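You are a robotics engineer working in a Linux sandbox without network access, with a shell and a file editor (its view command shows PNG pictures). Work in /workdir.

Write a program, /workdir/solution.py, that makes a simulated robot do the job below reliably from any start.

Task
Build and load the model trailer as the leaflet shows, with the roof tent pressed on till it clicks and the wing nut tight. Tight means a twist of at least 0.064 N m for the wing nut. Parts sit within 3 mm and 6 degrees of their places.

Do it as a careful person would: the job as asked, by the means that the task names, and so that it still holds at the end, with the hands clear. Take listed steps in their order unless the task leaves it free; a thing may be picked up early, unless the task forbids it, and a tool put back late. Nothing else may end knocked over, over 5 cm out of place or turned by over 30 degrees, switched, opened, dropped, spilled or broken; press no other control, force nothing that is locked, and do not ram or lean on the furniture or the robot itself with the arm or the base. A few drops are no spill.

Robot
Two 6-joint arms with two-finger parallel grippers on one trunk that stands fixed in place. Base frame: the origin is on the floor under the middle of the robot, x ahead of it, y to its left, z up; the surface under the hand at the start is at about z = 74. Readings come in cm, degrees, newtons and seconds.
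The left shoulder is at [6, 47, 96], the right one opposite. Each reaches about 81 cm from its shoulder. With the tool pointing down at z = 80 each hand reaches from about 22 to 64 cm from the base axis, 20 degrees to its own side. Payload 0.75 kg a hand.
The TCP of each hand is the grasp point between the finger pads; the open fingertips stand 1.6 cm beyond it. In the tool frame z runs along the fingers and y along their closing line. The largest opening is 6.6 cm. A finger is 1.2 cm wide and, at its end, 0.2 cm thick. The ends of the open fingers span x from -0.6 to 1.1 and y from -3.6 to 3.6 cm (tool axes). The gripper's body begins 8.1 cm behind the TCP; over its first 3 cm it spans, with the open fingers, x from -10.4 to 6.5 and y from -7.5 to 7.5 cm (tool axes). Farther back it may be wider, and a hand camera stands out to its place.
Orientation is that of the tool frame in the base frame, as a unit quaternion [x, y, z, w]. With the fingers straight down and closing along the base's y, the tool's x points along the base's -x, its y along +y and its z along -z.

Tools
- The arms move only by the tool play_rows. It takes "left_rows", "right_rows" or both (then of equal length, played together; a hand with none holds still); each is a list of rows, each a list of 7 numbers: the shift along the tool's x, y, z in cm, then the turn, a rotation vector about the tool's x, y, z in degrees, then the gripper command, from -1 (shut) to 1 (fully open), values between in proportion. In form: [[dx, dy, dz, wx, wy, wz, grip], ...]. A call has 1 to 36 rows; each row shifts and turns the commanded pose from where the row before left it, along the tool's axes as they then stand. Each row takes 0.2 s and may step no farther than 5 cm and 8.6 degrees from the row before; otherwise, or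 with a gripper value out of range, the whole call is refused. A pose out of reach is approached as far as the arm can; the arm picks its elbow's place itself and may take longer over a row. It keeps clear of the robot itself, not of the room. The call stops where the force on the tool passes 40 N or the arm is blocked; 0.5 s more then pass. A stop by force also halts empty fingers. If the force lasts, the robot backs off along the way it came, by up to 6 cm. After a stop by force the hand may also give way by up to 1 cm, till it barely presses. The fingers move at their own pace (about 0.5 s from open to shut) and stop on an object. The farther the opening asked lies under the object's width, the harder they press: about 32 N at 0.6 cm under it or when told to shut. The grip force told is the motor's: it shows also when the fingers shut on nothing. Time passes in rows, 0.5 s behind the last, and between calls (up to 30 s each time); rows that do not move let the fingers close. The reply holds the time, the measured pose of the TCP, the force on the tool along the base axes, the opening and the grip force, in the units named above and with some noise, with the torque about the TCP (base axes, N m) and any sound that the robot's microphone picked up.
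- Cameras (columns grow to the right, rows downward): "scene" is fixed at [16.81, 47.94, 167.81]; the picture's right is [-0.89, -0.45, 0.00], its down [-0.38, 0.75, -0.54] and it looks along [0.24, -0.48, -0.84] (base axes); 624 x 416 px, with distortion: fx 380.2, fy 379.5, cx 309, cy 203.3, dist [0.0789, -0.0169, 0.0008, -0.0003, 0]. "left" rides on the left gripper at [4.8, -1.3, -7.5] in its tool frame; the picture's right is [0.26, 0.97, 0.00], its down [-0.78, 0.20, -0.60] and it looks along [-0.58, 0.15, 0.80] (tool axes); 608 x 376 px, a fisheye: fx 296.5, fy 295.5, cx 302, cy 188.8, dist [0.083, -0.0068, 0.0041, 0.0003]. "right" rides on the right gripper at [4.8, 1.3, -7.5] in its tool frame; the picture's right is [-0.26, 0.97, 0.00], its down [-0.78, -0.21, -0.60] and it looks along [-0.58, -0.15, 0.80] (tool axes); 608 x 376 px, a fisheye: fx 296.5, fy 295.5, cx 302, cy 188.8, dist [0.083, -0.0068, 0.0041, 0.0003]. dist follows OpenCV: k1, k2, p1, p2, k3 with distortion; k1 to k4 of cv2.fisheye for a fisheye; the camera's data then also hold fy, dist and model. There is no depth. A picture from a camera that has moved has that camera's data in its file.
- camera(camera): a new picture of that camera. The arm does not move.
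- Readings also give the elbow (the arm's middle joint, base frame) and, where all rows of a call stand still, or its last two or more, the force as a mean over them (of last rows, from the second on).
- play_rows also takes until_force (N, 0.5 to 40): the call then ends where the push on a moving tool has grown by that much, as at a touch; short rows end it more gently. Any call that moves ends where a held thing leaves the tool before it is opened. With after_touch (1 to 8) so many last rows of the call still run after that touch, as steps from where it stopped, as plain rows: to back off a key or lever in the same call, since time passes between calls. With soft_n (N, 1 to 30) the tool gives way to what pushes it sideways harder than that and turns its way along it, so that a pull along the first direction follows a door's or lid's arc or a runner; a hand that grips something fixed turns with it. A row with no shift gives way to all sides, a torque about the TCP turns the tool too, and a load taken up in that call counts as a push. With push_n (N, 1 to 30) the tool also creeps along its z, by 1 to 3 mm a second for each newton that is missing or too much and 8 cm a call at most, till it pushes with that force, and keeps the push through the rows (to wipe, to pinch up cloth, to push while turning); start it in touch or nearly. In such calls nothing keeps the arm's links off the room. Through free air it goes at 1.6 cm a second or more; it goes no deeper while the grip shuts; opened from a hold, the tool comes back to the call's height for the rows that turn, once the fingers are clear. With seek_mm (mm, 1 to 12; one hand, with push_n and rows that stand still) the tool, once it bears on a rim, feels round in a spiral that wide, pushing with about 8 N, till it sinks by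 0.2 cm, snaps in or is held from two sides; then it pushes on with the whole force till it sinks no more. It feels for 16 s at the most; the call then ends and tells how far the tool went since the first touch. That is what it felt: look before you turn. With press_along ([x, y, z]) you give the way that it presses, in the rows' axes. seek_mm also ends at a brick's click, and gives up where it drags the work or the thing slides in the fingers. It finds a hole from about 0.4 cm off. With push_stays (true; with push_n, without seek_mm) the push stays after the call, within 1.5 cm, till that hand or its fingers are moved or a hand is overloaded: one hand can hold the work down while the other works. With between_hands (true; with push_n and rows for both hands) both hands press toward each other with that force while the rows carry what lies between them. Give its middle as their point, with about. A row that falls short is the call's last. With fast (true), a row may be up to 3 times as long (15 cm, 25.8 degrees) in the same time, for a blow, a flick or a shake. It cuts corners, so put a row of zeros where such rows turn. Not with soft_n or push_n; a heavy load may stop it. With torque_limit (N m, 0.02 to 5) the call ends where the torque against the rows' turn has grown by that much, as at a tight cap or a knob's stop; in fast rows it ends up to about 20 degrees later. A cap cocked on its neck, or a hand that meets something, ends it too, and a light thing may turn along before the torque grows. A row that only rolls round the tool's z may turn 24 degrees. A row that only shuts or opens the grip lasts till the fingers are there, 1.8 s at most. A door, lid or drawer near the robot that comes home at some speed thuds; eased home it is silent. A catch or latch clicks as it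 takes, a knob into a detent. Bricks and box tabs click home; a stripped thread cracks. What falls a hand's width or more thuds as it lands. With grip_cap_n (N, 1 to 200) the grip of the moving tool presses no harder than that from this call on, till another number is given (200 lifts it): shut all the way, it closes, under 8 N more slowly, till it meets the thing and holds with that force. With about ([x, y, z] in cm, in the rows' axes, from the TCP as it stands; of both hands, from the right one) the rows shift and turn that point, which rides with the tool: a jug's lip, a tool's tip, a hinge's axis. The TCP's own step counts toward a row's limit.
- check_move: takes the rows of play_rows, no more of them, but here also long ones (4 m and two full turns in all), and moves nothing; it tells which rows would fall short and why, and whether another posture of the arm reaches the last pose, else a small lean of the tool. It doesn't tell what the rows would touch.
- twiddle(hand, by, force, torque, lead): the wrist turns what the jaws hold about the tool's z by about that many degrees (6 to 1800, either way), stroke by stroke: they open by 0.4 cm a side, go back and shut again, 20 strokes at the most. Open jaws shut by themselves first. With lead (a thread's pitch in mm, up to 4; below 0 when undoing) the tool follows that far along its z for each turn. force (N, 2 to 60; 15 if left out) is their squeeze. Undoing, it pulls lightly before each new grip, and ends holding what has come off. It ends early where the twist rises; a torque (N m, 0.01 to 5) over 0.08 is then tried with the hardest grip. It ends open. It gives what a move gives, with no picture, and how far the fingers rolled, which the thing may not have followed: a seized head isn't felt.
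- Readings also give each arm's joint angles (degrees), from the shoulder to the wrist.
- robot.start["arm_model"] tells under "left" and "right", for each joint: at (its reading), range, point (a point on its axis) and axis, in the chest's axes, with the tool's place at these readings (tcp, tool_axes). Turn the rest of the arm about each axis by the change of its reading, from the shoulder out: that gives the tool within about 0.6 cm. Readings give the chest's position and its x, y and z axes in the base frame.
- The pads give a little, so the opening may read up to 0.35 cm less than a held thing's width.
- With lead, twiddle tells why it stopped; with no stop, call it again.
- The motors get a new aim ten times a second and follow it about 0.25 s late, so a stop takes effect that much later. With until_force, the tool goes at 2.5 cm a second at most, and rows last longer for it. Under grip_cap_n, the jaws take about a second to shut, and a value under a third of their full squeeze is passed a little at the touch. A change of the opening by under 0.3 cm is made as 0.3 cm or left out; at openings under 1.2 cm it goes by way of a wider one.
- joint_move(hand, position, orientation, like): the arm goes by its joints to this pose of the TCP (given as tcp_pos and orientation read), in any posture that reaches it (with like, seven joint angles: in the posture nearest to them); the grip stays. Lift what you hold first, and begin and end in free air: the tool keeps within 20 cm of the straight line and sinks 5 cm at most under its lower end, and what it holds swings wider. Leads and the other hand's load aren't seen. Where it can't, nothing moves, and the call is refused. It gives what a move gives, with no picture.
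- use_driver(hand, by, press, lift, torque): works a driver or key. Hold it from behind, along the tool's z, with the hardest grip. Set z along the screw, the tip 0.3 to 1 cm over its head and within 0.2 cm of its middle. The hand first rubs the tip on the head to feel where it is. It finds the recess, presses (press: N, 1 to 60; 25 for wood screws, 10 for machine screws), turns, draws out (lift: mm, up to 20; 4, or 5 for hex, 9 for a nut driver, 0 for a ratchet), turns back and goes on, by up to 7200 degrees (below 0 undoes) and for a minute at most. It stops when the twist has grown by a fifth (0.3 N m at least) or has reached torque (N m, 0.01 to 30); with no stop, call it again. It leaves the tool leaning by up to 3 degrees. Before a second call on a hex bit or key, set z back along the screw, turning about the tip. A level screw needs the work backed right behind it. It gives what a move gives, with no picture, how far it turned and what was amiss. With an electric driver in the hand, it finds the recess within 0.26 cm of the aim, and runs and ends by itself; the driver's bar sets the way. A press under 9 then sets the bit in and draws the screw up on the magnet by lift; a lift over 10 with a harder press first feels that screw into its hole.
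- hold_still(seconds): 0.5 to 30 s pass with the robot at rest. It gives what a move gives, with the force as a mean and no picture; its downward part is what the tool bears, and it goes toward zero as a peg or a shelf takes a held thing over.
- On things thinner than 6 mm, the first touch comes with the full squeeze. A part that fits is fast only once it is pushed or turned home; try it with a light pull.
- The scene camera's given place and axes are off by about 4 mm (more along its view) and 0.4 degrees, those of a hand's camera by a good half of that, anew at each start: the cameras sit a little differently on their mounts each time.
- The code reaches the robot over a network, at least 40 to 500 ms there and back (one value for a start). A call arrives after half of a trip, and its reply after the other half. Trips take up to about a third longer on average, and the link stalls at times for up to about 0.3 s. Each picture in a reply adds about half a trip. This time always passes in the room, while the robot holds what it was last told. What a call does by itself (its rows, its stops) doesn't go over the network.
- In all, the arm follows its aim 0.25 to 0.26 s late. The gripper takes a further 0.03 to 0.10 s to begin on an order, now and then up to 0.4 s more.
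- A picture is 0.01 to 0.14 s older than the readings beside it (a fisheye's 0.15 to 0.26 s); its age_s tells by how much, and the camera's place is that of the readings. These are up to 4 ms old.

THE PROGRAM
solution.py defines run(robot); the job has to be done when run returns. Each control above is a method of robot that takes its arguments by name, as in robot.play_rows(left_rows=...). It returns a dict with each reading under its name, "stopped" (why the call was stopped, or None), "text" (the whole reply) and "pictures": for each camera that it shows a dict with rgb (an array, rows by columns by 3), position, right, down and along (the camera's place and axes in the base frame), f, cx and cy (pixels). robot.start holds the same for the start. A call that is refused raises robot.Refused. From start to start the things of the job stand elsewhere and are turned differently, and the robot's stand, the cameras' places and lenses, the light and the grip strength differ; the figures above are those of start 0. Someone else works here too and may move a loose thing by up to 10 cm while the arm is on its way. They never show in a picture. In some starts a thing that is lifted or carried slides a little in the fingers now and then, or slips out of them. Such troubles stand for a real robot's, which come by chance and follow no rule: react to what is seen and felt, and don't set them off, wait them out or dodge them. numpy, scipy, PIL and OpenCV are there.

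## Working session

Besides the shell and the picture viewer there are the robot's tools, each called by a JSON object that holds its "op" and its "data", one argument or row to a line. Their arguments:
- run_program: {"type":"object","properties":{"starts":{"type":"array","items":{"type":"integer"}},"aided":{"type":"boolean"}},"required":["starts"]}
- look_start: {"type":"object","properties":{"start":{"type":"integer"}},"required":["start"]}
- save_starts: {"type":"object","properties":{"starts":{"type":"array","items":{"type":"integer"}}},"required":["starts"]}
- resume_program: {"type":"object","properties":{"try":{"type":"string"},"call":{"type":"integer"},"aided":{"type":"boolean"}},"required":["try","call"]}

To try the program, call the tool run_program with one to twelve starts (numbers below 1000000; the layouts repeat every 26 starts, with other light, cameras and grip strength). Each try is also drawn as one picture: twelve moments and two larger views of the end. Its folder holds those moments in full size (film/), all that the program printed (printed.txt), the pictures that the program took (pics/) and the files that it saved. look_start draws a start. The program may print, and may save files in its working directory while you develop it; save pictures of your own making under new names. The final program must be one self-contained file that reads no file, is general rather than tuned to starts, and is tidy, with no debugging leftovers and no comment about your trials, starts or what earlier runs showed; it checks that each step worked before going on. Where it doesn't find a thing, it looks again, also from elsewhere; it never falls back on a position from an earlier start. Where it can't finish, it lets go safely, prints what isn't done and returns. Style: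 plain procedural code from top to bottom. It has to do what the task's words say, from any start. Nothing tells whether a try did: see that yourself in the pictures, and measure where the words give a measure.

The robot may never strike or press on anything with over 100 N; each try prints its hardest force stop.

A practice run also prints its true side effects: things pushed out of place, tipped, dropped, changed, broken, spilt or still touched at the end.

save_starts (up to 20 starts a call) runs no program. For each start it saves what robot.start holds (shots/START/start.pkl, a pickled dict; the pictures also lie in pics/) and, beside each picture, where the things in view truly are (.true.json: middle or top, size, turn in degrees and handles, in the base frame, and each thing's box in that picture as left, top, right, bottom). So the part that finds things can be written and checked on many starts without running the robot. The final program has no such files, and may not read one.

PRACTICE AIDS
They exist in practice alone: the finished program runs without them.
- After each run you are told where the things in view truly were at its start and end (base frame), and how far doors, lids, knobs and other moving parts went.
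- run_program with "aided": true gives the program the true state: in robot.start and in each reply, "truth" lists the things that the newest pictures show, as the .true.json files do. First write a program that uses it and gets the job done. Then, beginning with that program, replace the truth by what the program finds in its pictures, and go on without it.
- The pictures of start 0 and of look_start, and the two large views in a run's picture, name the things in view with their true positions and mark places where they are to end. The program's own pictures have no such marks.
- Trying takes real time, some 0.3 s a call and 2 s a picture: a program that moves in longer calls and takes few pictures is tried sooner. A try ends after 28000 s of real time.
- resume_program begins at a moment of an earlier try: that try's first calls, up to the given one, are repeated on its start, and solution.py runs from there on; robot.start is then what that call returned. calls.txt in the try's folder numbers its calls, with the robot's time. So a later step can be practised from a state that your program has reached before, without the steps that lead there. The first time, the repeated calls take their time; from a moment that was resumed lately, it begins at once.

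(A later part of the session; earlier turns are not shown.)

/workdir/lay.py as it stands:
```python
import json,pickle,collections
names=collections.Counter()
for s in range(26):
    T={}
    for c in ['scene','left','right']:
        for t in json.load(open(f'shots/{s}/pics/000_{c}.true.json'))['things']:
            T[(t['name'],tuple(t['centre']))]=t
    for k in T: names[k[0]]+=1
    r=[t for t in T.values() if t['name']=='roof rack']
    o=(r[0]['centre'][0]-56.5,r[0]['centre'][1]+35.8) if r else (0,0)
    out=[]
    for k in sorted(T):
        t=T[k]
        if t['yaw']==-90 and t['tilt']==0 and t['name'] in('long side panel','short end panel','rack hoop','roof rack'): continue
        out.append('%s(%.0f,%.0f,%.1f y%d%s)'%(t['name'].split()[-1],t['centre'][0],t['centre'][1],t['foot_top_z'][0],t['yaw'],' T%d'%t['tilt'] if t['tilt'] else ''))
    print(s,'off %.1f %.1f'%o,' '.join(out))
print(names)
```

```bash
cd /workdir; cat src/20_shapes.py src/25_models.py
```

```text
# ---------------------------------------------------------------------------------------------
# Shapes: each is a set of convex solids and painted outlines, with points along its edges.
# ---------------------------------------------------------------------------------------------


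def block(x0, x1, y0, y1, z0, z1, r=0.0):
    """Corners of a box whose edges are rounded by r."""
    low, high = np.minimum([x0, y0, z0], [x1, y1, z1]) + r, np.maximum([x0, y0, z0], [x1, y1, z1]) - r
    signs = np.array([(i, j, k) for i in (-1, 1) for j in (-1, 1) for k in (-1, 1)])
    bulge = unit([(1, 0, 0), (0, 1, 0), (0, 0, 1), (1, 1, 0), (1, 0, 1), (0, 1, 1)]) if r else np.zeros((1, 3))
    return np.concatenate([np.where(s > 0, high, low) + r * s * bulge for s in signs])


def slab(half_x, half_y, z0, z1, r=0.0):
    return block(-half_x, half_x, -half_y, half_y, z0, z1, r)


def ring(x, y, z, radius, n=16):
    a = np.arange(n) * 2 * np.pi / n
    return np.c_[x + radius * np.cos(a), y + radius * np.sin(a), np.full(n, z)]


def lathe(x, y, profile, n=16):
    """A solid of revolution from (radius, height) pairs."""
    return np.concatenate([ring(x, y, z, radius, n) for radius, z in profile])


def peg(x, y, z, length, radius=0.25):
    return lathe(x, y, [(radius, z), (radius, z + 0.65 * length), (0.3 * radius, z + length)], 10)


def strut(a, b, width, z0, z1):
    side = unit([a[1] - b[1], b[0] - a[0]]) * width / 2
    return np.array([(*(np.array(p) + s * side), z) for p in (a, b) for s in (-1, 1) for z in (z0, z1)])


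def circle_mark(x, y, z, radius, n=12):
    points = ring(x, y, z, radius / np.cos(np.pi / n) ** 0.67, n)
    return np.vstack([points, points[:1]]), (0, 0, 1)


def strap_marks(x, width, half_y, z0, z1):
    """Both borders of a strap that runs up one side of a body, over its top and down again."""
    marks = []
    for at in (x - width / 2, x + width / 2):
        marks.append((np.array([(at, -half_y, z1), (at, half_y, z1)]), (0, 0, 1)))
        marks += [(np.array([(at, s * half_y, z0), (at, s * half_y, z1)]), (0, s, 0)) for s in (-1, 1)]
    return marks


def make_shape(solids, marks=(), screens=(), spacing=0.3):
    """Screens are solids that hide what lies behind them but whose own edges aren't followed."""
    planes, edges, base = [], [], 0
    for index, points in enumerate([*solids, *screens]):
        hull = ConvexHull(points)
        planes.append(np.unique(hull.equations.round(5), axis=0))
        if index >= len(solids):
            continue
        for i, (corners, others) in enumerate(zip(hull.simplices, hull.neighbors)):
            for k, j in enumerate(others):
                n1, n2 = hull.equations[i, :3], hull.equations[j, :3]
                if j > i and n1 @ n2 < 0.9998:
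                    edges.append((*(base + np.delete(corners, k)), *n1, *n2, n1 @ n2 < 0.62))
        base += len(points)
    for points, normal in marks:
        edges += [(base + i, base + i + 1, *normal, *normal, True) for i in range(len(points) - 1)]
        base += len(points)
    corners = np.concatenate([*solids, *(points for points, _ in marks)])
    edges = np.array(edges, float)
    ends = edges[:, :2].astype(int)
    lengths = np.linalg.norm(corners[ends[:, 1]] - corners[ends[:, 0]], axis=1)
    counts = np.maximum(1, np.round(lengths / spacing)).astype(int)
    which = np.repeat(np.arange(len(edges)), counts)
    share = np.concatenate([(np.arange(n) + 0.5) / n for n in counts])[:, None]
    a, b = corners[ends[which, 0]], corners[ends[which, 1]]
    bodies = [*solids, *screens]
    return {"points": a + share * (b - a), "steps": (b - a) / counts[which, None], "sharp": edges[which, 8] > 0,
            "normals": edges[which, 2:8].reshape(-1, 2, 3), "planes": planes, "solids": bodies,
            "bounds": np.array([(p.min(0), p.max(0)) for p in bodies]), "ends": ends[which], "share": share}


# -
# The kit and the gripper. A part's origin is the middle of the face that it stands on.
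# Each model gives its solids, its painted outlines and its screens.
# -
SIDES = (-1, 1)


def pocket(x, y, z, half_x, half_y, high):
    """Four low ribs, chamfered on the inside, round the place of a part."""
    play, outer = 0.1, 0.38
    section = ((play, 0), (outer, 0), (outer, high), (0.22, high), (play, high - 0.25))
    ribs = [[(t * 0.7 * half_x, s * (half_y + d), h) for d, h in section for t in SIDES] for s in SIDES]
    ribs += [[(s * (half_x + d), t * 0.7 * half_y, h) for d, h in section for t in SIDES] for s in SIDES]
    return [np.array(rib) + (x, y, z) for rib in ribs]


def trailer_model():
    """The origin is the middle of the deck's top; y points to the hitch."""
    high, tray, bracket, tray_x, hitch_x, bracket_y = 0.5, -0.6, -1.8, 4.4, 0.68, 0.68
    solids = [slab(6.2, 10.0, -1.2, 0), block(-tray_x, tray_x, 10, 16.6, -1.0, tray),
              block(-hitch_x, hitch_x, 20.1, 22.25, -1.6, -0.3, 0.14)]
    solids += pocket(0, 5.6, 0, 2.8, 2.1, high) + pocket(0, 0, 0, 2.7, 2.0, high)
    solids += pocket(0, -5.6, 0, 2.9, 1.7, high)
    cup_y, cup_z = 15.0, 0.0
    marks = [circle_mark(0, cup_y, cup_z, 1.2), circle_mark(0, cup_y, cup_z, 1.48)]
    screens = [lathe(0, 18.6, [(0.35, -6.2), (0.35, 0.9)], 6), lathe(0, 21.7, [(0.4, -0.5), (0.4, 0.7)], 6)]
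    for s in SIDES:
        solids += pocket(s * 2.7, 12.7, tray, 0.8, 1.7, 0.42)
        solids.append(strut((s * 3.4, 16.6), (s * 0.5, 20.2), 0.7, -1.6, -0.9))
        for y in (3.3, -5.3):
            solids += [block(s * 6, s * 9.4, y - bracket_y, y + bracket_y, -2.3, bracket), peg(s * 8.0, y, bracket, 1.06, 0.23)]
        marks += [circle_mark(s * x, t * y, 0, 0.33) for t in SIDES for x, y in ((5.6, 9.4), (3.0, 9.4), (5.6, 5.5))]
        screens.append(lathe(0, 0, [(2.85, -1.1), (2.85, 1.1)], 12)[:, ::-1] + (s * 7.9, -1, -3.4))
    return solids, marks, screens


def board_model():
    """The board with the holders of the panels, the hoops and the rack. The origin is the middle of its top."""
    solids, wide = [slab(16.5, 41.0, -0.85, 0)], 0.8
    for x, y, half in ((-12.5, -10.05, 6.37), (-12.5, 10.97, 6.37), (-13.0, -27.55, 3.88), (-8.0, -27.55, 3.88),
                       (-3.0, -25.53, 6.49), (1.8, -25.53, 6.49)):
        solids.append(block(x - wide, x + wide, y - half, y + half, 0, 1.25))
    solids += [block(6.0, 15.0, y - 0.5, y + 0.5, 0, 1.0) for y in (-34.55, -23.53)]
    return solids, [], []


def tank_model():
    half_y, top, cap = 2.1, 3.45, 0.68
    solids = [slab(2.8, half_y, 0, top, 0.44), lathe(0, 0, [(cap, top), (cap, 3.87)])]
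    return solids, [mark for s in SIDES for mark in strap_marks(s * 1.6, 0.35, half_y + 0.03, 0.3, top + 0.02)], []


def cooler_model():
    grip, latch = 0.85, 0.3
    solids = [slab(2.7, 2.0, 0, 2.85, 0.25), slab(2.75, 2.05, 2.78, 3.42, 0.16)]
    solids += [block(s * 2.6, s * 2.76, -grip, grip, 2.0, 2.3) for s in SIDES]
    solids += [block(-latch, latch, s * 1.9, s * 2.1, 2.4, 3.1) for s in SIDES]
    return solids, [], []


def chest_model():
    solids = [slab(2.9, 1.7, 0, 2.78, 0.22), slab(1.2, 0.2, 2.75, 3.05)]
    solids += [block(t * 1.31, t * 1.89, s * 1.6, s * 1.76, 1.5, 2.4) for s in SIDES for t in SIDES]
    return solids, [], []


def can_model():
    return [slab(1.68, 0.79, 0, 3.9, 0.22), slab(1.07, 0.18, 4.15, 4.47)], [], []


def bottle_model():
    radius, collar, top = 1.08, 0.7, 4.38
    body = lathe(0, 0, [(0.92, 0), (radius, 0.15), (radius, 2.95), (0.97, 3.3), (0.6, 3.65)], 24)
    return [body, lathe(0, 0, [(collar, 3.65), (collar, top)])], [circle_mark(0, 0, top, 0.48)], []


def mudguard_model():
    half_y, thick, foot, crown, top = 1.3, 0.23, 3.8, 2.5, 2.17
    solids, marks = [slab(crown, half_y, top - thick, top)], []
    for s in SIDES:
        solids.append(block(s * foot, s * 5.12, -half_y, half_y, 0, thick))
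        slope = ((foot, thick), (foot, 0), (foot - thick, 0), (crown, top), (crown - thick, top - thick))
        solids.append(np.array([(s * x, t * half_y, z) for x, z in slope for t in SIDES]))
        marks.append(circle_mark(s * 4.3, 0, thick, 0.27))
    return solids, marks, []


def panel_model(half_x, peg_x):
    half_y, top = 0.28, 2.72
    solids = [slab(half_x, half_y, 0, top)] + [peg(s * peg_x, 0, 0, -1.1, 0.27) for s in SIDES]
    return solids, [mark for s in SIDES for mark in strap_marks(s * peg_x, 0.56, half_y + 0.01, 0, top + 0.02)], []


def side_model():
    return panel_model(8.77, 5.5)


def end_model():
    return panel_model(4.97, 3.0)


def hoop_model():
    leg, half, under, top = 5.6, 0.43, 6.5, 7.33
    solids = [slab(leg + half, half, under, top)]
    for s in SIDES:
        solids += [block(s * (leg - half), s * (leg + half), -half, half, 0, under),
                   peg(s * leg, 0, 0, -1.1, 0.27), peg(s * 3.4, 0, top, 1.0, 0.25)]
    return solids, [], []


def rack_model():
    """The stud stands at -y, the tent's pocket at +y."""
    top, plate, inner, end, bar, stud = 0.3, 3.1, 4.85, 10.1, 8.7, 0.23
    solids = [slab(plate, bar, 0, top), lathe(0, -5.2, [(stud, top), (stud, 3.45)], 10)]
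    solids += pocket(0, 3.8, top, 2.6, 4.4, 0.5)
    marks = []
    for s in SIDES:
        solids += [block(-inner, inner, s * bar, s * end, 0, top), block(s * inner, s * 5.3, -end, end, 0, 1.35)]
        solids += [block(s * plate, s * inner, t * 4.25, t * 4.8, 0, top) for t in SIDES]
        marks += [circle_mark(s * 3.4, t * 9.4, top, 0.31) for t in SIDES]
    return solids, marks, []


def tent_model():
    half_y, top, base = 2.59, 2.38, 0.55
    solids = [slab(4.35, 2.55, 0, base), slab(4.35, half_y, base, top, 0.48)]
    return solids, [mark for s in SIDES for mark in strap_marks(s * 2.4, 0.22, half_y + 0.02, 0.6, top + 0.02)], []


def wheel_model():
    radius, side, top, shoulder = 2.83, 2.55, 2.22, 0.32
    tyre = lathe(0, 0, [(side, 0), (radius, shoulder), (radius, top - shoulder), (side, top)], 32)
    marks = [circle_mark(0, 0, top, 1.46, 24), circle_mark(0, 0, top, 0.28)]
    return [tyre], marks + [(points * (1, 1, 0), (0, 0, -1)) for points, _ in marks], []


def nut_model():
    radius, top, tip, half, ear = 0.65, 0.9, 1.5, 0.17, 1.65
    wing = ((0.6, 0.15), (tip, 0.7), (tip, ear), (1.1, ear), (0.6, top))
    solids = [lathe(0, 0, [(radius, 0), (radius, top)])]
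    solids += [np.array([(s * x, t * half, z) for x, z in wing for t in SIDES]) for s in SIDES]
    return solids, [circle_mark(0, 0, top, 0.25)], []


def finger_model(side):
    """The lines of a finger that the hand's camera sees; in the tool's frame, the gripper shut."""
    def pad(x, z):
        return x, side * (0.17 - 0.099 * z), z

    face = np.array([pad(1.86, -3.3), pad(0.92, 1.66), pad(-0.09, 1.67), pad(-2.28, -4.39)])
    slot = np.array([pad(1.12, -4.43), pad(0.27, -0.12), pad(-1.57, -5.2)])
    screws = [np.array([pad(x, z) for x, z, _ in circle_mark(at, -6.17, 0, 0.1, 8)[0]]) for at in (1.26, 0.06)]
    back = np.array([(0.9, side * 0.26, 1.58), (1.51, side * 1.54, -1.44)])
    return [], [(line, (0, -side, 0)) for line in (face, slot, *screws)] + [(back, (1, 0, 0))], []


def finger_solids(side):
    def pad(x, z, depth=0.0):
        return x, side * (0.17 - 0.1 * z + depth), z

    wedge = [pad(0.92, 1.66), pad(-0.09, 1.66), pad(2.1, -4.4), pad(-2.55, -5.1),
             pad(0.9, 1.6, 0.2), pad(-0.09, 1.6, 0.2), pad(1.95, -3.4, 1.9), pad(-2.2, -4.6, 2.0)]
    bulge = [(x, side * y, z) for x, z, _ in ring(1.75, -4.9, 0, 1.1, 10) for y in (0.6, 2.75)]
    return [np.array(wedge), np.array(bulge), block(-2.3, 2.0, side * 0.7, side * 2.8, -7.2, -4.6)]
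```

```bash
cd /workdir; cat src/30_vision.py; cat dev/lib.py dev/kin.py dev/drv.py
```

```text
# ---------------------------------------------------------------------------------------------
# Fitting a shape to the edges in a picture.
# ---------------------------------------------------------------------------------------------


def make_view(picture, camera):
    """A picture with its gradients; camera is where it was taken from."""
    tone = np.sqrt((picture["rgb"].astype(np.float32) + 4) / 259)
    tone = cv2.GaussianBlur(tone, (0, 0), 0.6)
    gx, gy = cv2.Scharr(tone, -1, 1, 0) / 32, cv2.Scharr(tone, -1, 0, 1) / 32
    noise = float(np.percentile(np.sqrt((gx * gx + gy * gy).sum(2)), 30))
    return {"lens": picture, "camera": camera, "gx": gx, "gy": gy, "floor": max(0.005, 2.2 * noise), "hand": []}


def in_picture(view, pixels, border=3):
    rows, columns = view["gx"].shape[:2]
    return ((pixels > border) & (pixels < np.array([columns, rows]) - 1 - border)).all(-1)


def hidden(points, eye, blockers):
    """Which points can't be seen from eye. Blockers are (shape, pose, margin)."""
    out = np.zeros(len(points), bool)
    for shape, pose, margin in blockers:
        back = inverse(pose)
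        start, end = carry(back, eye), carry(back, points)
        way = end - start
        way[np.abs(way) < 1e-9] = 1e-9
        for (low, high), planes in zip(shape["bounds"], shape["planes"]):
            a, b = (low - abs(margin) - start) / way, (high + abs(margin) - start) / way
            enter, leave = np.minimum(a, b).max(1), np.maximum(a, b).min(1)
            near = np.flatnonzero(~out & (enter < leave) & (enter < 1) & (leave > 0))
            if len(near):
                rate = way[near] @ planes[:, :3].T
                rate[np.abs(rate) < 1e-9] = 1e-9
                t = (margin - planes[:, 3] - planes[:, :3] @ start) / rate
                enter, leave = np.where(rate < 0, t, 0).max(1), np.where(rate > 0, t, 1).min(1)
                out[near[enter < leave]] = True
    return out


def visible_edges(view, shape, pose, others=(), border=3):
    """Indices of the shape's edge points that show in the view."""
    eye = carry(inverse(pose), view["camera"][:3, 3])
    facing = np.einsum("nij,nj->ni", shape["normals"], unit(eye - shape["points"]))
    shown = np.where(shape["sharp"], facing.max(1) > 0.05, facing[:, 0] * facing[:, 1] < 0)
    local = carry(inverse(view["camera"]) @ pose, shape["points"])
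    index = np.flatnonzero(shown & (local[:, 2] > 0.5) & in_picture(view, to_pixels(view["lens"], local), border))
    blockers = [(shape, pose, -0.02), *view["hand"], *others]
    return index[~hidden(carry(pose, shape["points"][index]), view["camera"][:3, 3], blockers)]


def project_edges(view, shape, pose, index):
    """Pixels, edge normals and weights of edge points, and how the pixels move with the pose."""
    seen = inverse(view["camera"]) @ pose
    points = shape["points"][index]
    local = carry(seen, points)
    pixels = to_pixels(view["lens"], local)
    slide = np.stack([to_pixels(view["lens"], local + 1e-3 * seen[:3, k]) - pixels for k in range(3)], -1) / 1e-3
    along = np.einsum("nij,nj->ni", slide, shape["steps"][index])
    weights = np.minimum(1, np.linalg.norm(along, axis=1) / 4)
    motion = np.concatenate([slide, np.radians(np.cross(points[:, None], slide))], 2)
    return pixels, unit(along[:, ::-1] * [-1, 1]), weights, motion


def edge_peaks(view, pixels, normals, reach):
    """Offsets along each normal at which the picture has a like-running edge, and their clearness."""
    offsets = np.arange(-reach, reach + 0.1, 0.5)
    tangents = normals[:, ::-1] * [1, -1]
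    gx = gy = 0
    for side in (-1.2, 0, 1.2):
        at = (pixels + side * tangents)[:, None] + offsets[:, None] * normals[:, None]
        at = at.astype(np.float32)
        gx = gx + cv2.remap(view["gx"], at, None, cv2.INTER_CUBIC) / 3
        gy = gy + cv2.remap(view["gy"], at, None, cv2.INTER_CUBIC) / 3
    nx, ny = normals[:, 0, None, None], normals[:, 1, None, None]
    across, along = np.linalg.norm(gx * nx + gy * ny, axis=2), np.linalg.norm(gx * ny - gy * nx, axis=2)
    before, here, after = across[:, :-2], across[:, 1:-1], across[:, 2:]
    clear = np.clip((here - 0.6 * view["floor"]) / (2 * view["floor"]), 0, 1)
    clear *= (here >= before) & (here > after) & (along[:, 1:-1] < 0.5 * here)
    shift = 0.25 * (before - after) / np.minimum(before - 2 * here + after, -1e-9)
    return offsets[1:-1] + np.clip(shift, -0.25, 0.25), clear


def pull_to_peaks(places, clear, at, width):
    """For each edge point, the nearby peak that it is drawn to and how surely it belongs there."""
    pull = clear * np.exp(-0.5 * ((places - at[:, None]) / width) ** 2)
    total = pull.sum(1)
    return (pull * places).sum(1) / (total + 1e-9), total / (total + 0.15)


def best_guess(score, count, rounds):
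    """Searches the unit normal space for the highest score(samples, round)."""
    random = np.random.default_rng(0)
    samples = random.normal(size=(count, 6)) * np.linspace(0, 1.3, count)[:, None] ** 0.5
    for step in range(rounds):
        order = np.argsort(-score(samples, step))
        elite = samples[order[:count // 25]]
        fresh = elite[np.arange(count - len(elite)) % len(elite)]
        fresh = fresh + random.multivariate_normal(np.zeros(6), 0.2 * np.cov(elite.T) + 1e-5 * np.eye(6), len(fresh))
        samples = np.vstack([elite, fresh])
    return samples[0]


def edge_maps(view):
    """For each of eight edge directions, every pixel's distance from such an edge."""
    if "maps" not in view:
        pick = (view["gx"] ** 2 + view["gy"] ** 2).argmax(2)[..., None]
        gx, gy = (np.take_along_axis(view[key], pick, 2)[..., 0] for key in ("gx", "gy"))
        scale = 100 / view["floor"]
        edges = cv2.Canny((gx * scale).astype(np.int16), (gy * scale).astype(np.int16), 70, 130, L2gradient=True) > 0
        angle = np.arctan2(gy, gx)
        view["maps"] = np.array([cv2.distanceTransform(
            (~(edges & (np.abs(np.cos(angle - k * np.pi / 8)) > 0.95))).astype(np.uint8), cv2.DIST_L2, 3)
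            for k in range(8)])
    return view["maps"]


def search_pose(view, shape, pose, doubt, others=()):
    """The pose within doubt (a covariance in the shape's frame) that best meets the picture's edges."""
    index = visible_edges(view, shape, pose, others)
    if len(index) < 10:
        return pose
    index = index[np.random.default_rng(0).permutation(len(index))[:350]]
    pixels, normals, weights, motion = project_edges(view, shape, pose, index)
    root = np.linalg.cholesky(doubt + 1e-10 * np.eye(6))
    motion = (motion @ root).reshape(-1, 6).astype(np.float32)
    maps = edge_maps(view)
    channel = np.round(np.arctan2(normals[:, 1], normals[:, 0]) * 8 / np.pi).astype(int) % 8
    widths = np.geomspace(np.clip(np.sqrt((motion**2).sum(1).mean()) / 3, 1.5, 5), 1.0, 7)

    def score(samples, step):
        at = pixels.astype(np.float32) + (samples.astype(np.float32) @ motion.T).reshape(len(samples), -1, 2)
        at = np.clip((at + 0.5).astype(np.int32), 0, [maps.shape[2] - 1, maps.shape[1] - 1])
        near = 1 / (1 + (maps[channel, at[..., 1], at[..., 0]] / widths[step]) ** 2)
        return near @ weights / weights.sum() - 0.004 * (samples**2).sum(1)

    return pose @ from_twist(root @ best_guess(score, 1500, len(widths)))


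def refine_pose(view, shape, pose, guess, doubt, others=()):
    """Settles the pose on the nearest edges. Gives it with the share and number of edge points that
    found an edge, and the information (inverse covariance) that the picture holds about it."""
    prior = np.linalg.inv(doubt + 1e-10 * np.eye(6))
    fit = {"pose": pose, "match": 0.0, "count": 0.0, "info": np.zeros((6, 6)), "slope": np.zeros(6)}
    for widths in ((2.0, 1.6, 1.3, 1.0), (1.0, 0.8, 0.7, 0.7, 0.7)):
        index = visible_edges(view, shape, pose, others)
        if len(index) < 6:
            break
        pixels, normals, weights, motion = project_edges(view, shape, pose, index)
        rows = np.einsum("ni,nij->nj", normals, motion)
        places, clear = edge_peaks(view, pixels, normals, 6)
        strayed, move = to_twist(inverse(guess) @ pose), np.zeros(6)
        for width in widths:
            target, sure = pull_to_peaks(places, clear, rows @ move, width)
            weighted = rows.T * (weights * sure / (1.6 * width) ** 2)
            move = np.linalg.solve(weighted @ rows + prior, weighted @ target - prior @ strayed)
        pose = pose @ from_twist(move)
        hit = ((np.abs(places - (rows @ move)[:, None]) < 1.0) * np.minimum(1, 3 * clear)).max(1)
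        fit = {"pose": pose, "match": hit @ weights / weights.sum(), "count": hit @ weights,
               "info": weighted @ rows, "slope": weighted @ (target - rows @ move)}
    return fit


def fit_pose(view, shape, guess, doubt, others=()):
    """The best of a fit from the guess itself and one from a search around it."""
    fits = [refine_pose(view, shape, pose, guess, doubt, others)
            for pose in (guess, search_pose(view, shape, guess, doubt, others))]
    prior = np.linalg.inv(doubt + 1e-10 * np.eye(6))
    for fit in fits:
        strayed = to_twist(inverse(guess) @ fit["pose"])
        fit["strayed"] = float(np.sqrt(strayed @ prior @ strayed))
        fit["doubt"] = np.linalg.inv(fit["info"] + prior)
    return max(fits, key=lambda fit: fit["match"] - 0.003 * fit["strayed"] ** 2)


"""all source sections in one namespace, with the file names kept for tracebacks"""
import glob as _g, os as _o
for _f in sorted(_g.glob('/workdir/src/*.py')):
    if _o.path.basename(_f) < _o.environ.get('UPTO','99'): exec(compile(open(_f).read(),_f,'exec'))
np.set_printoptions(suppress=True,linewidth=200,precision=2)
def draw(view,items,scale=2,g=.6,others=()):
    im=np.ascontiguousarray((255*(view['lens']['rgb']/255.)**g).astype(np.uint8)[:,:,::-1])
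    im=cv2.resize(im,None,fx=scale,fy=scale,interpolation=cv2.INTER_CUBIC)
    for shape,pose,*rest in items:
        idx=visible_edges(view,shape,pose,others)
        if not len(idx): continue
        px,n,w,m=project_edges(view,shape,pose,idx);pl,cl=edge_peaks(view,px,n,6)
        hit=((np.abs(pl)<1)*np.minimum(1,3*cl)).max(1)
        for p,nn,h in zip(px,n,hit):
            t=np.array([nn[1],-nn[0]])*1.2;a=((p+.5)*scale-.5-t)*16;b=((p+.5)*scale-.5+t)*16
            cv2.line(im,tuple(a.astype(int)),tuple(b.astype(int)),rest[0] if rest else (0,255,0) if h>.5 else (255,0,255),1,cv2.LINE_AA,4)
    return im
def crop(im,view,shape,pose,n=380,scale=2,pad=12):
    px=to_pixels(view['lens'],carry(inverse(view['camera'])@pose,shape['points']))
    px=px[in_picture(view,px,0)]
    if not len(px): return np.zeros((n,n,3),np.uint8)
    c=(px.min(0)+px.max(0))/2;h=(px.max(0)-px.min(0)).max()/2+pad;s=n/2/h/scale
    return cv2.warpAffine(im,np.array([[s,0,n/2-c[0]*scale*s],[0,s,n/2-c[1]*scale*s]]),(n,n),flags=cv2.INTER_AREA if s<1 else cv2.INTER_LINEAR)
def label(im,t):
    cv2.putText(im,str(t),(4,16),0,.5,(0,0,0),3);cv2.putText(im,str(t),(4,16),0,.5,(0,255,255),1);return im
def tile(ims,cols,out='/workdir/v/a.png'):
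    h=max(i.shape[0] for i in ims);w=max(i.shape[1] for i in ims)
    ims=[np.pad(i,((0,h-i.shape[0]+2),(0,w-i.shape[1]+2),(0,0))) for i in ims]
    while len(ims)%cols:ims.append(ims[0]*0)
    cv2.imwrite(out,np.vstack([np.hstack(ims[i:i+cols]) for i in range(0,len(ims),cols)]))
import numpy as np
from scipy.spatial.transform import Rotation as Ro
SH={'left':np.array([6,47,96.]),'right':np.array([6,-47,96.])}
SG={'left':-1,'right':1}
L1=np.hypot(30,6); OFF=np.arctan2(6,30); L2=30.; L3=20.
def rx(a): c,s=np.cos(a),np.sin(a); return np.array([[1,0,0],[0,c,-s],[0,s,c]])
def ry(a): c,s=np.cos(a),np.sin(a); return np.array([[c,0,s],[0,1,0],[-s,0,c]])
def rz(a): c,s=np.cos(a),np.sin(a); return np.array([[c,-s,0],[s,c,0],[0,0,1]])
def T(R=np.eye(3),p=(0,0,0)):
    M=np.eye(4);M[:3,:3]=R;M[:3,3]=p;return M
def inv(M): return T(M[:3,:3].T,-M[:3,:3].T@M[:3,3])
def fk(h,q):
    s=SG[h];q=np.radians(q)
    A=rz(s*q[0]); e=SH[h]+A@ry(q[1]+OFF)@[0,0,L1]
    B=A@ry(q[1]+q[2]); w=e+B@[0,0,L2]
    R=B@rz(s*q[3])@ry(q[4])@rz(s*q[5])
    return T(R,w+R@[0,0,L3])
def ik(h,M):
    s=SG[h];w=M[:3,3]-L3*M[:3,2]-SH[h]
    az=np.arctan2(w[1],w[0]);r=np.hypot(w[0],w[1]);d=np.linalg.norm(w)
    c=(d*d-L1*L1-L2*L2)/(2*L1*L2)
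    if abs(c)>1: return None
    b=np.arccos(c)
    u=np.arctan2(r,w[2])-np.arctan2(L2*np.sin(b),L1+L2*np.cos(b))
    q1=u-OFF;q2=b+OFF
    W=(rz(az)@ry(q1+q2)).T@M[:3,:3]
    q4=np.arccos(np.clip(W[2,2],-1,1));q3=np.arctan2(W[1,2],W[0,2]);q5=np.arctan2(W[2,1],-W[2,0])
    return np.degrees([s*az,q1,q2,s*q3,q4,s*q5])
def q6(r,h): return np.delete(r[h+'_joint angles'],2)
def pose(r,h): return T(Ro.from_quat(r[h+'_orientation']).as_matrix(),r[h+'_tcp_pos'])
DOWN=np.diag([-1.,1,-1])
if __name__=='__main__':
    import pickle
    for s in range(0,26,5):
        d=pickle.load(open(f'../shots/{s}/start.pkl','rb'))
        for h in SH:
            m=d['arm_model'][h];q=np.delete(m['at'],2);M=fk(h,q);P=pose(d,h)
            print(s,h,(M[:3,3]-P[:3,3]).round(2),np.degrees(Ro.from_matrix(M[:3,:3]@P[:3,:3].T).as_rotvec()).round(2),(ik(h,P)-q).round(2))
            c=d['pictures'][h] if 'pictures' in d else d[h]
            C=T(np.array([c['right'],c['down'],c['along']]).T,c['position'])
            X=inv(P)@C
            print('     cam',X[:3,3].round(2),X[:3,2].round(3),X[:3,0].round(3),c['f'],c['fy'],c['cx'],c['cy'],c['dist'],c['rgb'].shape)
import pickle, time, numpy as np
from kin import *
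class Log:
    """wraps the robot and keeps every call and reply"""
    def __init__(s,robot):
        s.r=robot; s.start=robot.start; s.Refused=robot.Refused; s.n=0
        s.f=open('log.pkl','wb'); pickle.dump(('start',{},robot.start),s.f); s.f.flush()
    def __getattr__(s,name):
        def call(**k):
            try: r=getattr(s.r,name)(**k)
            except s.r.Refused as e:
                pickle.dump((name,k,{'refused':str(e)}),s.f); s.f.flush(); raise
            s.n+=1
            pickle.dump((name,k,r),s.f); s.f.flush(); return r
        return call
def load(path):
    out=[]
    with open(path,'rb') as f:
        while True:
            try: out.append(pickle.load(f))
            except EOFError: return out
def row(A,B,g):
    D=inv(A)@B
    return [float(x) for x in D[:3,3]]+[float(x) for x in np.degrees(Ro.from_matrix(D[:3,:3]).as_rotvec())]+[float(g)]
def lerp(A,B,t):
    return T(A[:3,:3]@Ro.from_rotvec(t*Ro.from_matrix(A[:3,:3].T@B[:3,:3]).as_rotvec()).as_matrix(),A[:3,3]*(1-t)+B[:3,3]*t)
def gap(A,B):
    return np.linalg.norm(A[:3,3]-B[:3,3]),np.degrees(Ro.from_matrix(A[:3,:3].T@B[:3,:3]).magnitude())
def line(A,B,step=4.5,ang=8):
    d,a=gap(A,B);n=int(max(1,np.ceil(d/step),np.ceil(a/ang)))
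    return [lerp(A,B,(i+1)/n) for i in range(n)]
def jline(h,A,B,step=4.5,ang=8):
    qa,qb=ik(h,A),ik(h,B);n=1
    while True:
        P=[fk(h,qa+(qb-qa)*i/n) for i in range(n+1)]
        if all(d<=step and a<=ang for d,a in (gap(P[i],P[i+1]) for i in range(n))): return P[1:]
        n+=1
def ori(yaw,tilt=0,az=0):
    a=np.radians(az)
    return rz(a)@ry(-np.radians(tilt))@rz(-a)@rz(np.radians(yaw))@DOWN
def okq(q,m=0):
    return q is not None and -100<q[1]<67 and 22<q[2]<172 and abs(q[3])<100 and 12<q[4]<122 and abs(q[5])<170
def camT(h): 
    s=SG[h]
    r=np.array([-0.256*s,0.967,0]);a=np.array([-0.577,-0.153*s,0.802]);r/=np.linalg.norm(r);a-=r*(r@a);a/=np.linalg.norm(a)
    return T(np.array([r,np.cross(a,r),a]).T,[4.8,1.28*s,-7.47])
class Arm:
    def __init__(s,robot):
        s.robot=robot;s.r=robot.start;s.cmd={h:pose(s.r,h) for h in SH};s.g={h:1 for h in SH}
    def play(s,h,P,g=None,**k):
        if g is not None: s.g[h]=g
        for i in range(0,len(P),36):
            rows=[];A=s.cmd[h]
            for B in P[i:i+36]: rows.append(row(A,B,s.g[h]));A=B
            s.r=s.robot.play_rows(**{h+'_rows':rows},**k);s.cmd[h]=A
            if s.r['stopped']: print('STOP',s.r['stopped']);s.cmd[h]=pose(s.r,h);break
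        return s.r
    def go(s,h,M,g=None,step=4.5,**k): return s.play(h,line(s.cmd[h],M,step),g,**k)
    def jgo(s,h,M,g=None): return s.play(h,jline(h,s.cmd[h],M),g)
    def err(s,h):
        M=pose(s.r,h);C=s.cmd[h]
        return (M[:3,3]-C[:3,3]).round(2),np.degrees(Ro.from_matrix(M[:3,:3]@C[:3,:3].T).as_rotvec()).round(1)
OFF0={'right':np.array([0.24,-0.18,-0.02,-1.51,1.94,-0.06]),'left':np.array([-0.82,-0.85,0.3,2.92,0.95,3.23])}
def c0(h,M,shift=(-.15,-.15,0)):
    M=M.copy();M[:3,3]+=shift;q=ik(h,M);assert q is not None,M;return fk(h,q-OFF0[h])
def viewpose(h,tgt,frm,d,n=4000,seed=0):
    rng=np.random.default_rng(seed);best=None;frm=np.array(frm)/np.linalg.norm(frm);C=camT(h)
    for a in np.arange(0,360,10):
        z=-frm;x=np.cross(z,[0.01,0.02,1]);x/=np.linalg.norm(x);R=np.array([x,np.cross(z,x),z]).T@rz(np.radians(a))@rx(-0.15)
        M=T(R,np.array(tgt)+frm*d)@inv(C);q=ik(h,M)
        if q is not None and -100<q[1]<67 and 22<q[2]<172 and 10<q[4]<122 and abs(q[5])<170 and abs(q[3])<150:
            s=M[2,2]+abs(q[3])/300
            if best is None or s<best[0]:best=(s,M,q)
    return best
```

```bash
cd /workdir; python3 lay.py | head -120; cat shots/0/*.true.json 2>/dev/null | head -5; ls shots/0 shots/0/pics; cat solution.py
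```

```text
0 off 0.0 0.0 box(57,23,74.9 y-90) can(49,24,74.9 y-90) can(49,31,74.9 y-90) bottle(35,16,74.9 y-174) mudguard(31,33,74.0 y-7 T6) mudguard(48,37,74.0 y-179) chest(57,15,74.9 y-90) tank(67,27,74.0 y-46) wheel(40,18,74.9 y-90)
1 off 0.0 5.0 box(57,28,74.9 y-90) can(26,26,74.0 y-123 T90) can(44,42,74.0 y-22) bottle(49,23,74.9 y-90) mudguard(32,40,74.0 y-52 T6) mudguard(42,33,74.9 y-90) chest(57,20,74.9 y-90) tank(65,28,74.0 y38 T10) wheel(40,23,74.9 y-90)
2 off 0.0 5.0 box(57,28,74.9 y-90) can(32,42,74.0 y117) can(49,29,74.9 y-90) bottle(30,23,74.9 y99) mudguard(32,33,74.0 y-2 T6) mudguard(42,33,74.9 y-90) chest(57,20,74.9 y-90) tank(66,32,74.0 y-159) wheel(40,23,74.9 y-90)
3 off 0.0 0.0 box(57,23,74.9 y-90) can(38,37,74.0 y-167) can(47,31,74.9 y26) bottle(35,16,74.9 y175) mudguard(35,26,74.9 y-90) mudguard(42,28,74.9 y-90) chest(57,15,74.9 y-90) tank(66,23,74.0 y57 T8) wheel(40,18,74.9 y-90)
4 off 0.0 5.0 box(67,32,74.0 y1) can(42,36,74.9 y97) can(45,41,74.0 y-171) bottle(49,23,74.9 y-90) mudguard(32,42,74.0 y-1) mudguard(32,32,74.9 y93) chest(57,20,74.9 y-90) tank(57,35,74.9 y-90) wheel(40,23,74.9 y-90)
5 off 10.0 5.0 box(67,28,74.9 y-90) can(40,34,74.9 y-157) can(58,39,74.9 y-54) bottle(59,23,74.9 y-90) mudguard(44,33,74.9 y-90) mudguard(52,33,74.9 y-90) chest(67,20,74.9 y-90) tank(74,34,74.0 y-88 T14) wheel(50,23,74.9 y-90)
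6 off 10.0 5.0 box(67,28,74.9 y-90) can(36,38,74.0 y68 T90) can(60,37,74.9 y34) bottle(52,42,74.0 y73) mudguard(44,33,74.9 y-90) mudguard(52,33,74.9 y-90) chest(67,20,74.9 y-90) tank(74,35,74.0 y-104 T12) wheel(50,23,74.9 y-90)
7 off 0.0 -5.0 box(57,18,74.9 y-90) can(33,21,74.9 y114) can(49,31,74.0 y146) bottle(34,12,74.9 y-11) mudguard(32,32,74.0 y-7) mudguard(42,30,74.0 y81 T6) chest(57,10,74.9 y-90) tank(65,21,74.0 y52 T9) wheel(40,13,74.9 y-90)
8 off 0.0 5.0 box(65,25,74.0 y10 T16) can(47,41,74.0 y-77 T21) can(49,29,74.9 y-90) bottle(34,42,74.0 y90) mudguard(30,27,74.0 y-49 T6) mudguard(42,33,74.9 y-90) chest(57,20,74.9 y-90) tank(64,34,74.0 y-13 T15) wheel(40,23,74.9 y-90)
9 off 0.0 5.0 box(57,28,74.9 y-90) can(33,23,74.9 y-106) can(42,36,74.9 y-14) bottle(49,23,74.9 y-90) mudguard(34,33,74.9 y-90) mudguard(35,41,74.0 y5) chest(57,20,74.9 y-90) tank(65,34,74.0 y-74 T10) wheel(40,23,74.9 y-90)
10 off 0.0 5.0 box(67,26,74.0 y135) can(28,42,74.0 y41 T90) can(50,38,74.9 y-15) bottle(49,23,74.9 y-90) mudguard(31,30,74.0 y23 T6) mudguard(43,40,74.0 y60 T6) chest(57,20,74.9 y-90) tank(57,35,74.9 y-90) wheel(40,23,74.9 y-90)
11 off 0.0 -5.0 box(65,17,74.0 y-135 T9) can(38,27,74.9 y78) can(49,19,74.9 y-90) bottle(27,24,73.7 y92 T90) mudguard(31,31,74.0 y120 T6) mudguard(42,23,74.9 y-90) chest(57,10,74.9 y-90) tank(66,26,74.0 y97) wheel(40,13,74.9 y-90)
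12 off 0.0 5.0 box(67,30,74.0 y173) can(26,36,74.0 y125 T90) can(36,23,74.9 y95) bottle(49,23,74.9 y-90) mudguard(32,30,74.0 y179 T6) mudguard(35,41,74.0 y81 T6) chest(57,20,74.9 y-90) tank(57,35,74.9 y-90) wheel(40,23,74.9 y-90)
13 off 0.0 5.0 box(67,28,74.0 y-151) can(49,29,74.9 y-90) can(49,36,74.9 y-90) bottle(45,41,74.0 y-83) mudguard(29,36,74.0 y-79 T6) mudguard(40,42,74.0 y82 T6) chest(57,20,74.9 y-90) tank(57,35,74.9 y-90) wheel(40,23,74.9 y-90)
14 off 0.0 0.0 box(65,26,74.0 y123 T10) can(30,36,74.0 y89 T18) can(49,37,74.0 y178) bottle(49,18,74.9 y-90) mudguard(34,28,74.9 y-90) mudguard(42,28,74.9 y-90) chest(57,15,74.9 y-90) tank(57,30,74.9 y-90) wheel(40,18,74.9 y-90)
15 off 10.0 5.0 box(67,28,74.9 y-90) can(45,25,74.9 y80) can(59,42,74.0 y127) bottle(59,23,74.9 y-90) mudguard(44,34,74.9 y-81) mudguard(52,33,74.9 y-90) chest(67,20,74.9 y-90) tank(75,34,74.0 y-9 T15) wheel(50,23,74.9 y-90)
16 off 5.0 0.0 box(69,30,74.0 y-119 T13) can(54,24,74.9 y-90) can(54,31,74.9 y-90) bottle(54,18,74.9 y-90) mudguard(40,28,74.9 y-90) mudguard(48,36,74.0 y-51 T6) chest(62,15,74.9 y-90) tank(71,21,74.0 y-179) wheel(33,27,73.8 y21 T13)
17 off 0.0 5.0 box(57,28,74.9 y-90) can(41,36,74.9 y-180) can(49,29,74.9 y-90) bottle(49,37,74.9 y173) mudguard(28,37,74.0 y-96 T21) mudguard(47,42,74.0 y-175) chest(57,20,74.9 y-90) tank(57,35,74.9 y-90) wheel(40,23,74.9 y-90)
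18 off 5.0 -5.0 box(72,21,74.0 y151) can(52,29,74.9 y42) can(54,19,74.9 y-90) bottle(46,32,74.0 y-44) mudguard(37,22,74.0 y156 T6) mudguard(46,23,74.9 y-90) chest(62,10,74.9 y-90) tank(62,25,74.9 y-90) wheel(46,13,74.9 y-90)
19 off 0.0 -5.0 box(67,20,74.0 y134) can(40,31,74.0 y-174) can(42,26,74.9 y83) bottle(49,13,74.9 y-90) mudguard(34,28,74.0 y96 T6) mudguard(49,31,74.0 y71 T6) chest(57,10,74.9 y-90) tank(57,25,74.9 y-90) wheel(40,13,74.9 y-90)
20 off 5.0 5.0 box(69,22,74.0 y-173 T16) can(51,36,74.9 y118) can(54,29,74.9 y-90) bottle(54,23,74.9 y-90) mudguard(37,39,74.0 y-142 T6) mudguard(46,33,74.9 y-90) chest(62,20,74.9 y-90) tank(70,35,74.0 y-87 T11) wheel(46,23,74.9 y-90)
21 off 0.0 5.0 box(65,25,74.0 y86 T11) can(40,42,74.0 y-32) can(48,43,74.0 y-141 T90) bottle(35,28,74.9 y146) mudguard(32,39,74.0 y147 T6) mudguard(42,33,74.9 y-90) chest(64,16,74.0 y-6 T19) tank(57,35,74.9 y-90) wheel(40,23,74.9 y-90)
22 off 0.0 5.0 box(67,26,74.0 y-7) can(31,41,74.0 y67 T22) can(49,29,74.9 y-90) bottle(49,23,74.9 y-90) mudguard(28,27,74.0 y99 T6) mudguard(46,40,74.0 y-23 T6) chest(57,20,74.9 y-90) tank(57,35,74.9 y-90) wheel(40,23,74.9 y-90)
23 off 5.0 -5.0 box(70,16,74.0 y72 T10) can(52,29,74.9 y-49) can(54,19,74.9 y-90) bottle(47,32,74.0 y84) mudguard(38,28,74.0 y-70 T6) mudguard(46,23,74.9 y-90) chest(62,10,74.9 y-90) tank(69,25,74.0 y138 T11) wheel(46,13,74.9 y-90)
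24 off 0.0 5.0 box(57,28,74.9 y-90) can(49,29,74.9 y-90) can(49,36,74.9 y-90) bottle(49,23,74.9 y-90) mudguard(34,40,74.0 y20 T6) mudguard(46,42,74.0 y12) chest(57,20,74.9 y-90) tank(67,33,74.0 y123) wheel(31,25,74.9 y-175)
25 off 0.0 5.0 box(66,28,74.0 y-88) can(35,42,74.0 y-94) can(49,36,74.9 y172) bottle(26,30,73.6 y102 T90) mudguard(34,33,74.9 y-90) mudguard(42,33,74.9 y-90) chest(57,20,74.9 y-90) tank(57,35,74.9 y-90) wheel(40,23,74.9 y-90)
Counter({'model fuel can': 52, 'model mudguard': 52, 'long side panel': 52, 'short end panel': 52, 'rack hoop': 52, 'model water tank': 26, 'model cool box': 26, 'model tool chest': 26, 'model gas bottle': 26, 'roof rack': 26, 'trailer spare wheel': 26})
shots/0:
pics
start.pkl

shots/0/pics:
000_left.json
000_left.png
000_left.true.json
000_right.json
000_right.png
000_right.true.json
000_scene.json
000_scene.png
000_scene.true.json
import sys; sys.path.insert(0,'/workdir/dev')
from drv import *
np.set_printoptions(suppress=True,linewidth=200,precision=2)
def run(robot):
    robot=Log(robot);A=Arm(robot);R='right';L='left';n=[0]
    def cam(h,t=''):
        robot.camera(camera=h);print('pic',n[0],h,t);n[0]+=1
    def go(h,R_,p,g=None,step=4.5,j=False,**k):
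        M=c0(h,T(R_,p))
        r=A.jgo(h,M,g) if j else A.go(h,M,g,step,**k)
        print(h,p,*A.err(h),r[h+'_wrist_force'],r[h+'_gripper_width'],r['stopped'],'SHORT' if 'out of reach' in r['text'] else '');return r
    def hold(h,g=None,k=2):
        r=A.play(h,[A.cmd[h]]*k,g);print('  width',r[h+'_gripper_width'],r[h+'_grip_force'],[l for l in r['text'].split('\n') if 'ound' in l or 'lick' in l]);return r
    def look(tgt,frm,d,h=L):
        b=viewpose(h,tgt,frm,d)
        if b is None: print('no view',frm);return
        A.jgo(h,c0(h,b[1]));A.play(h,[A.cmd[h]]);cam(h,(tgt,frm))
    def park(): A.jgo(L,T(ori(0),[28,30,102]))
    park()
    O=ori(90)
    # long panel
    go(R,O,[33.5,-16.8,88],-.2,j=True);hold(R);cam(R);go(R,O,[33.5,-16.8,78.8],None,1.5);hold(R);cam(R)
    hold(R,-1,3);cam(R,'panel')
    go(R,O,[33.5,-16.8,81],None,.5);go(R,O,[33.5,-16.8,90]);hold(R);cam(R)
    go(R,ori(0),[36,-5,98],j=True);hold(R);cam(R);look([36,-5,96],[0,1,0],18);look([40,-5,96],[0,1,-.2],14);look([32,-5,96],[-.5,1,-.2],14)
    park()
    go(R,O,[33.5,-16.8,88],j=True);go(R,O,[33.5,-16.8,81],None,1.5);hold(R);cam(R);go(R,O,[33.5,-16.8,78.7],None,.5);hold(R,-.2,3);go(R,O,[33.5,-16.8,92]);cam(R)
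    # hoop
    go(R,O,[43,-32.3,92],j=True);hold(R);cam(R);go(R,O,[43,-32.3,84],None,1.5);hold(R);cam(R)
    hold(R,-1,3);cam(R,'hoop')
    go(R,O,[43,-32.3,86],None,.5);go(R,O,[43,-32.3,98]);hold(R);cam(R)
    go(R,ori(0),[36,-5,102],j=True);hold(R);cam(R);look([36,-5,97],[0,1,0],18);look([40,-5,95],[0,1,-.1],14);look([32,-5,96],[-.6,1,-.1],14)
    park()
    go(R,O,[43,-32.3,98],j=True);go(R,O,[43,-32.3,86]);hold(R);cam(R);go(R,O,[43,-32.3,83.9],None,.5);hold(R,-.2,3);go(R,O,[43,-32.3,92]);cam(R)
    # rack by the stud
    go(R,O,[56.5,-41.3,90],-.2,j=True);hold(R);cam(R);go(R,O,[56.5,-35.8,88],1);hold(R);cam(R)
    go(R,O,[51.5,-35.8,88],-.4);go(R,O,[51.5,-35.8,77.9],None,1.5);hold(R);cam(R)
    hold(R,-1,3);go(R,O,[51.5,-35.8,80],None,.5);hold(R);cam(R,'rack');go(R,O,[51.5,-35.8,94]);hold(R);cam(R)
    go(R,O,[36,-8,102],j=True);hold(R);cam(R);look([41,-3,100],[0,1,0],22);look([41,-3,100],[0,1,-.5],22);look([41,-3,100],[-.4,1,.6],16)
    park()
    go(R,O,[51.5,-35.8,94],j=True);go(R,O,[51.5,-35.8,80]);go(R,O,[51.5,-35.8,77.8],None,.5);hold(R,-.4,3);go(R,O,[51.5,-35.8,92]);cam(R)
    # trailer drag
    go(R,ori(0),[50,-12.3,92],-.4,j=True);hold(R);cam(R);go(R,ori(0),[50,-9.65,83.2],None,1.5);hold(R);cam(R);hold(R,-1,3);cam(R,'rib')
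    go(R,ori(0),[45,-5,83.1],None,.4);hold(R);cam(R);hold(R,-.4);go(R,ori(0),[45,-5,95],1);hold(R);cam(R)
    go(R,ori(0),[30,-30,102],j=True)
    # nut
    for frm in ([0,0.05,1],[1,0,.9],[0,1,.7],[1,-1,.7],[0,-1,.8]): look([27,27,74.5],frm,13)
    park()
    for frm in ([0,0.05,1],[1,0,1.2],[0,-1,.8],[-1,-1,.9]): look([31.7,-45.5,76],frm,16,R)
    cam('scene')
```

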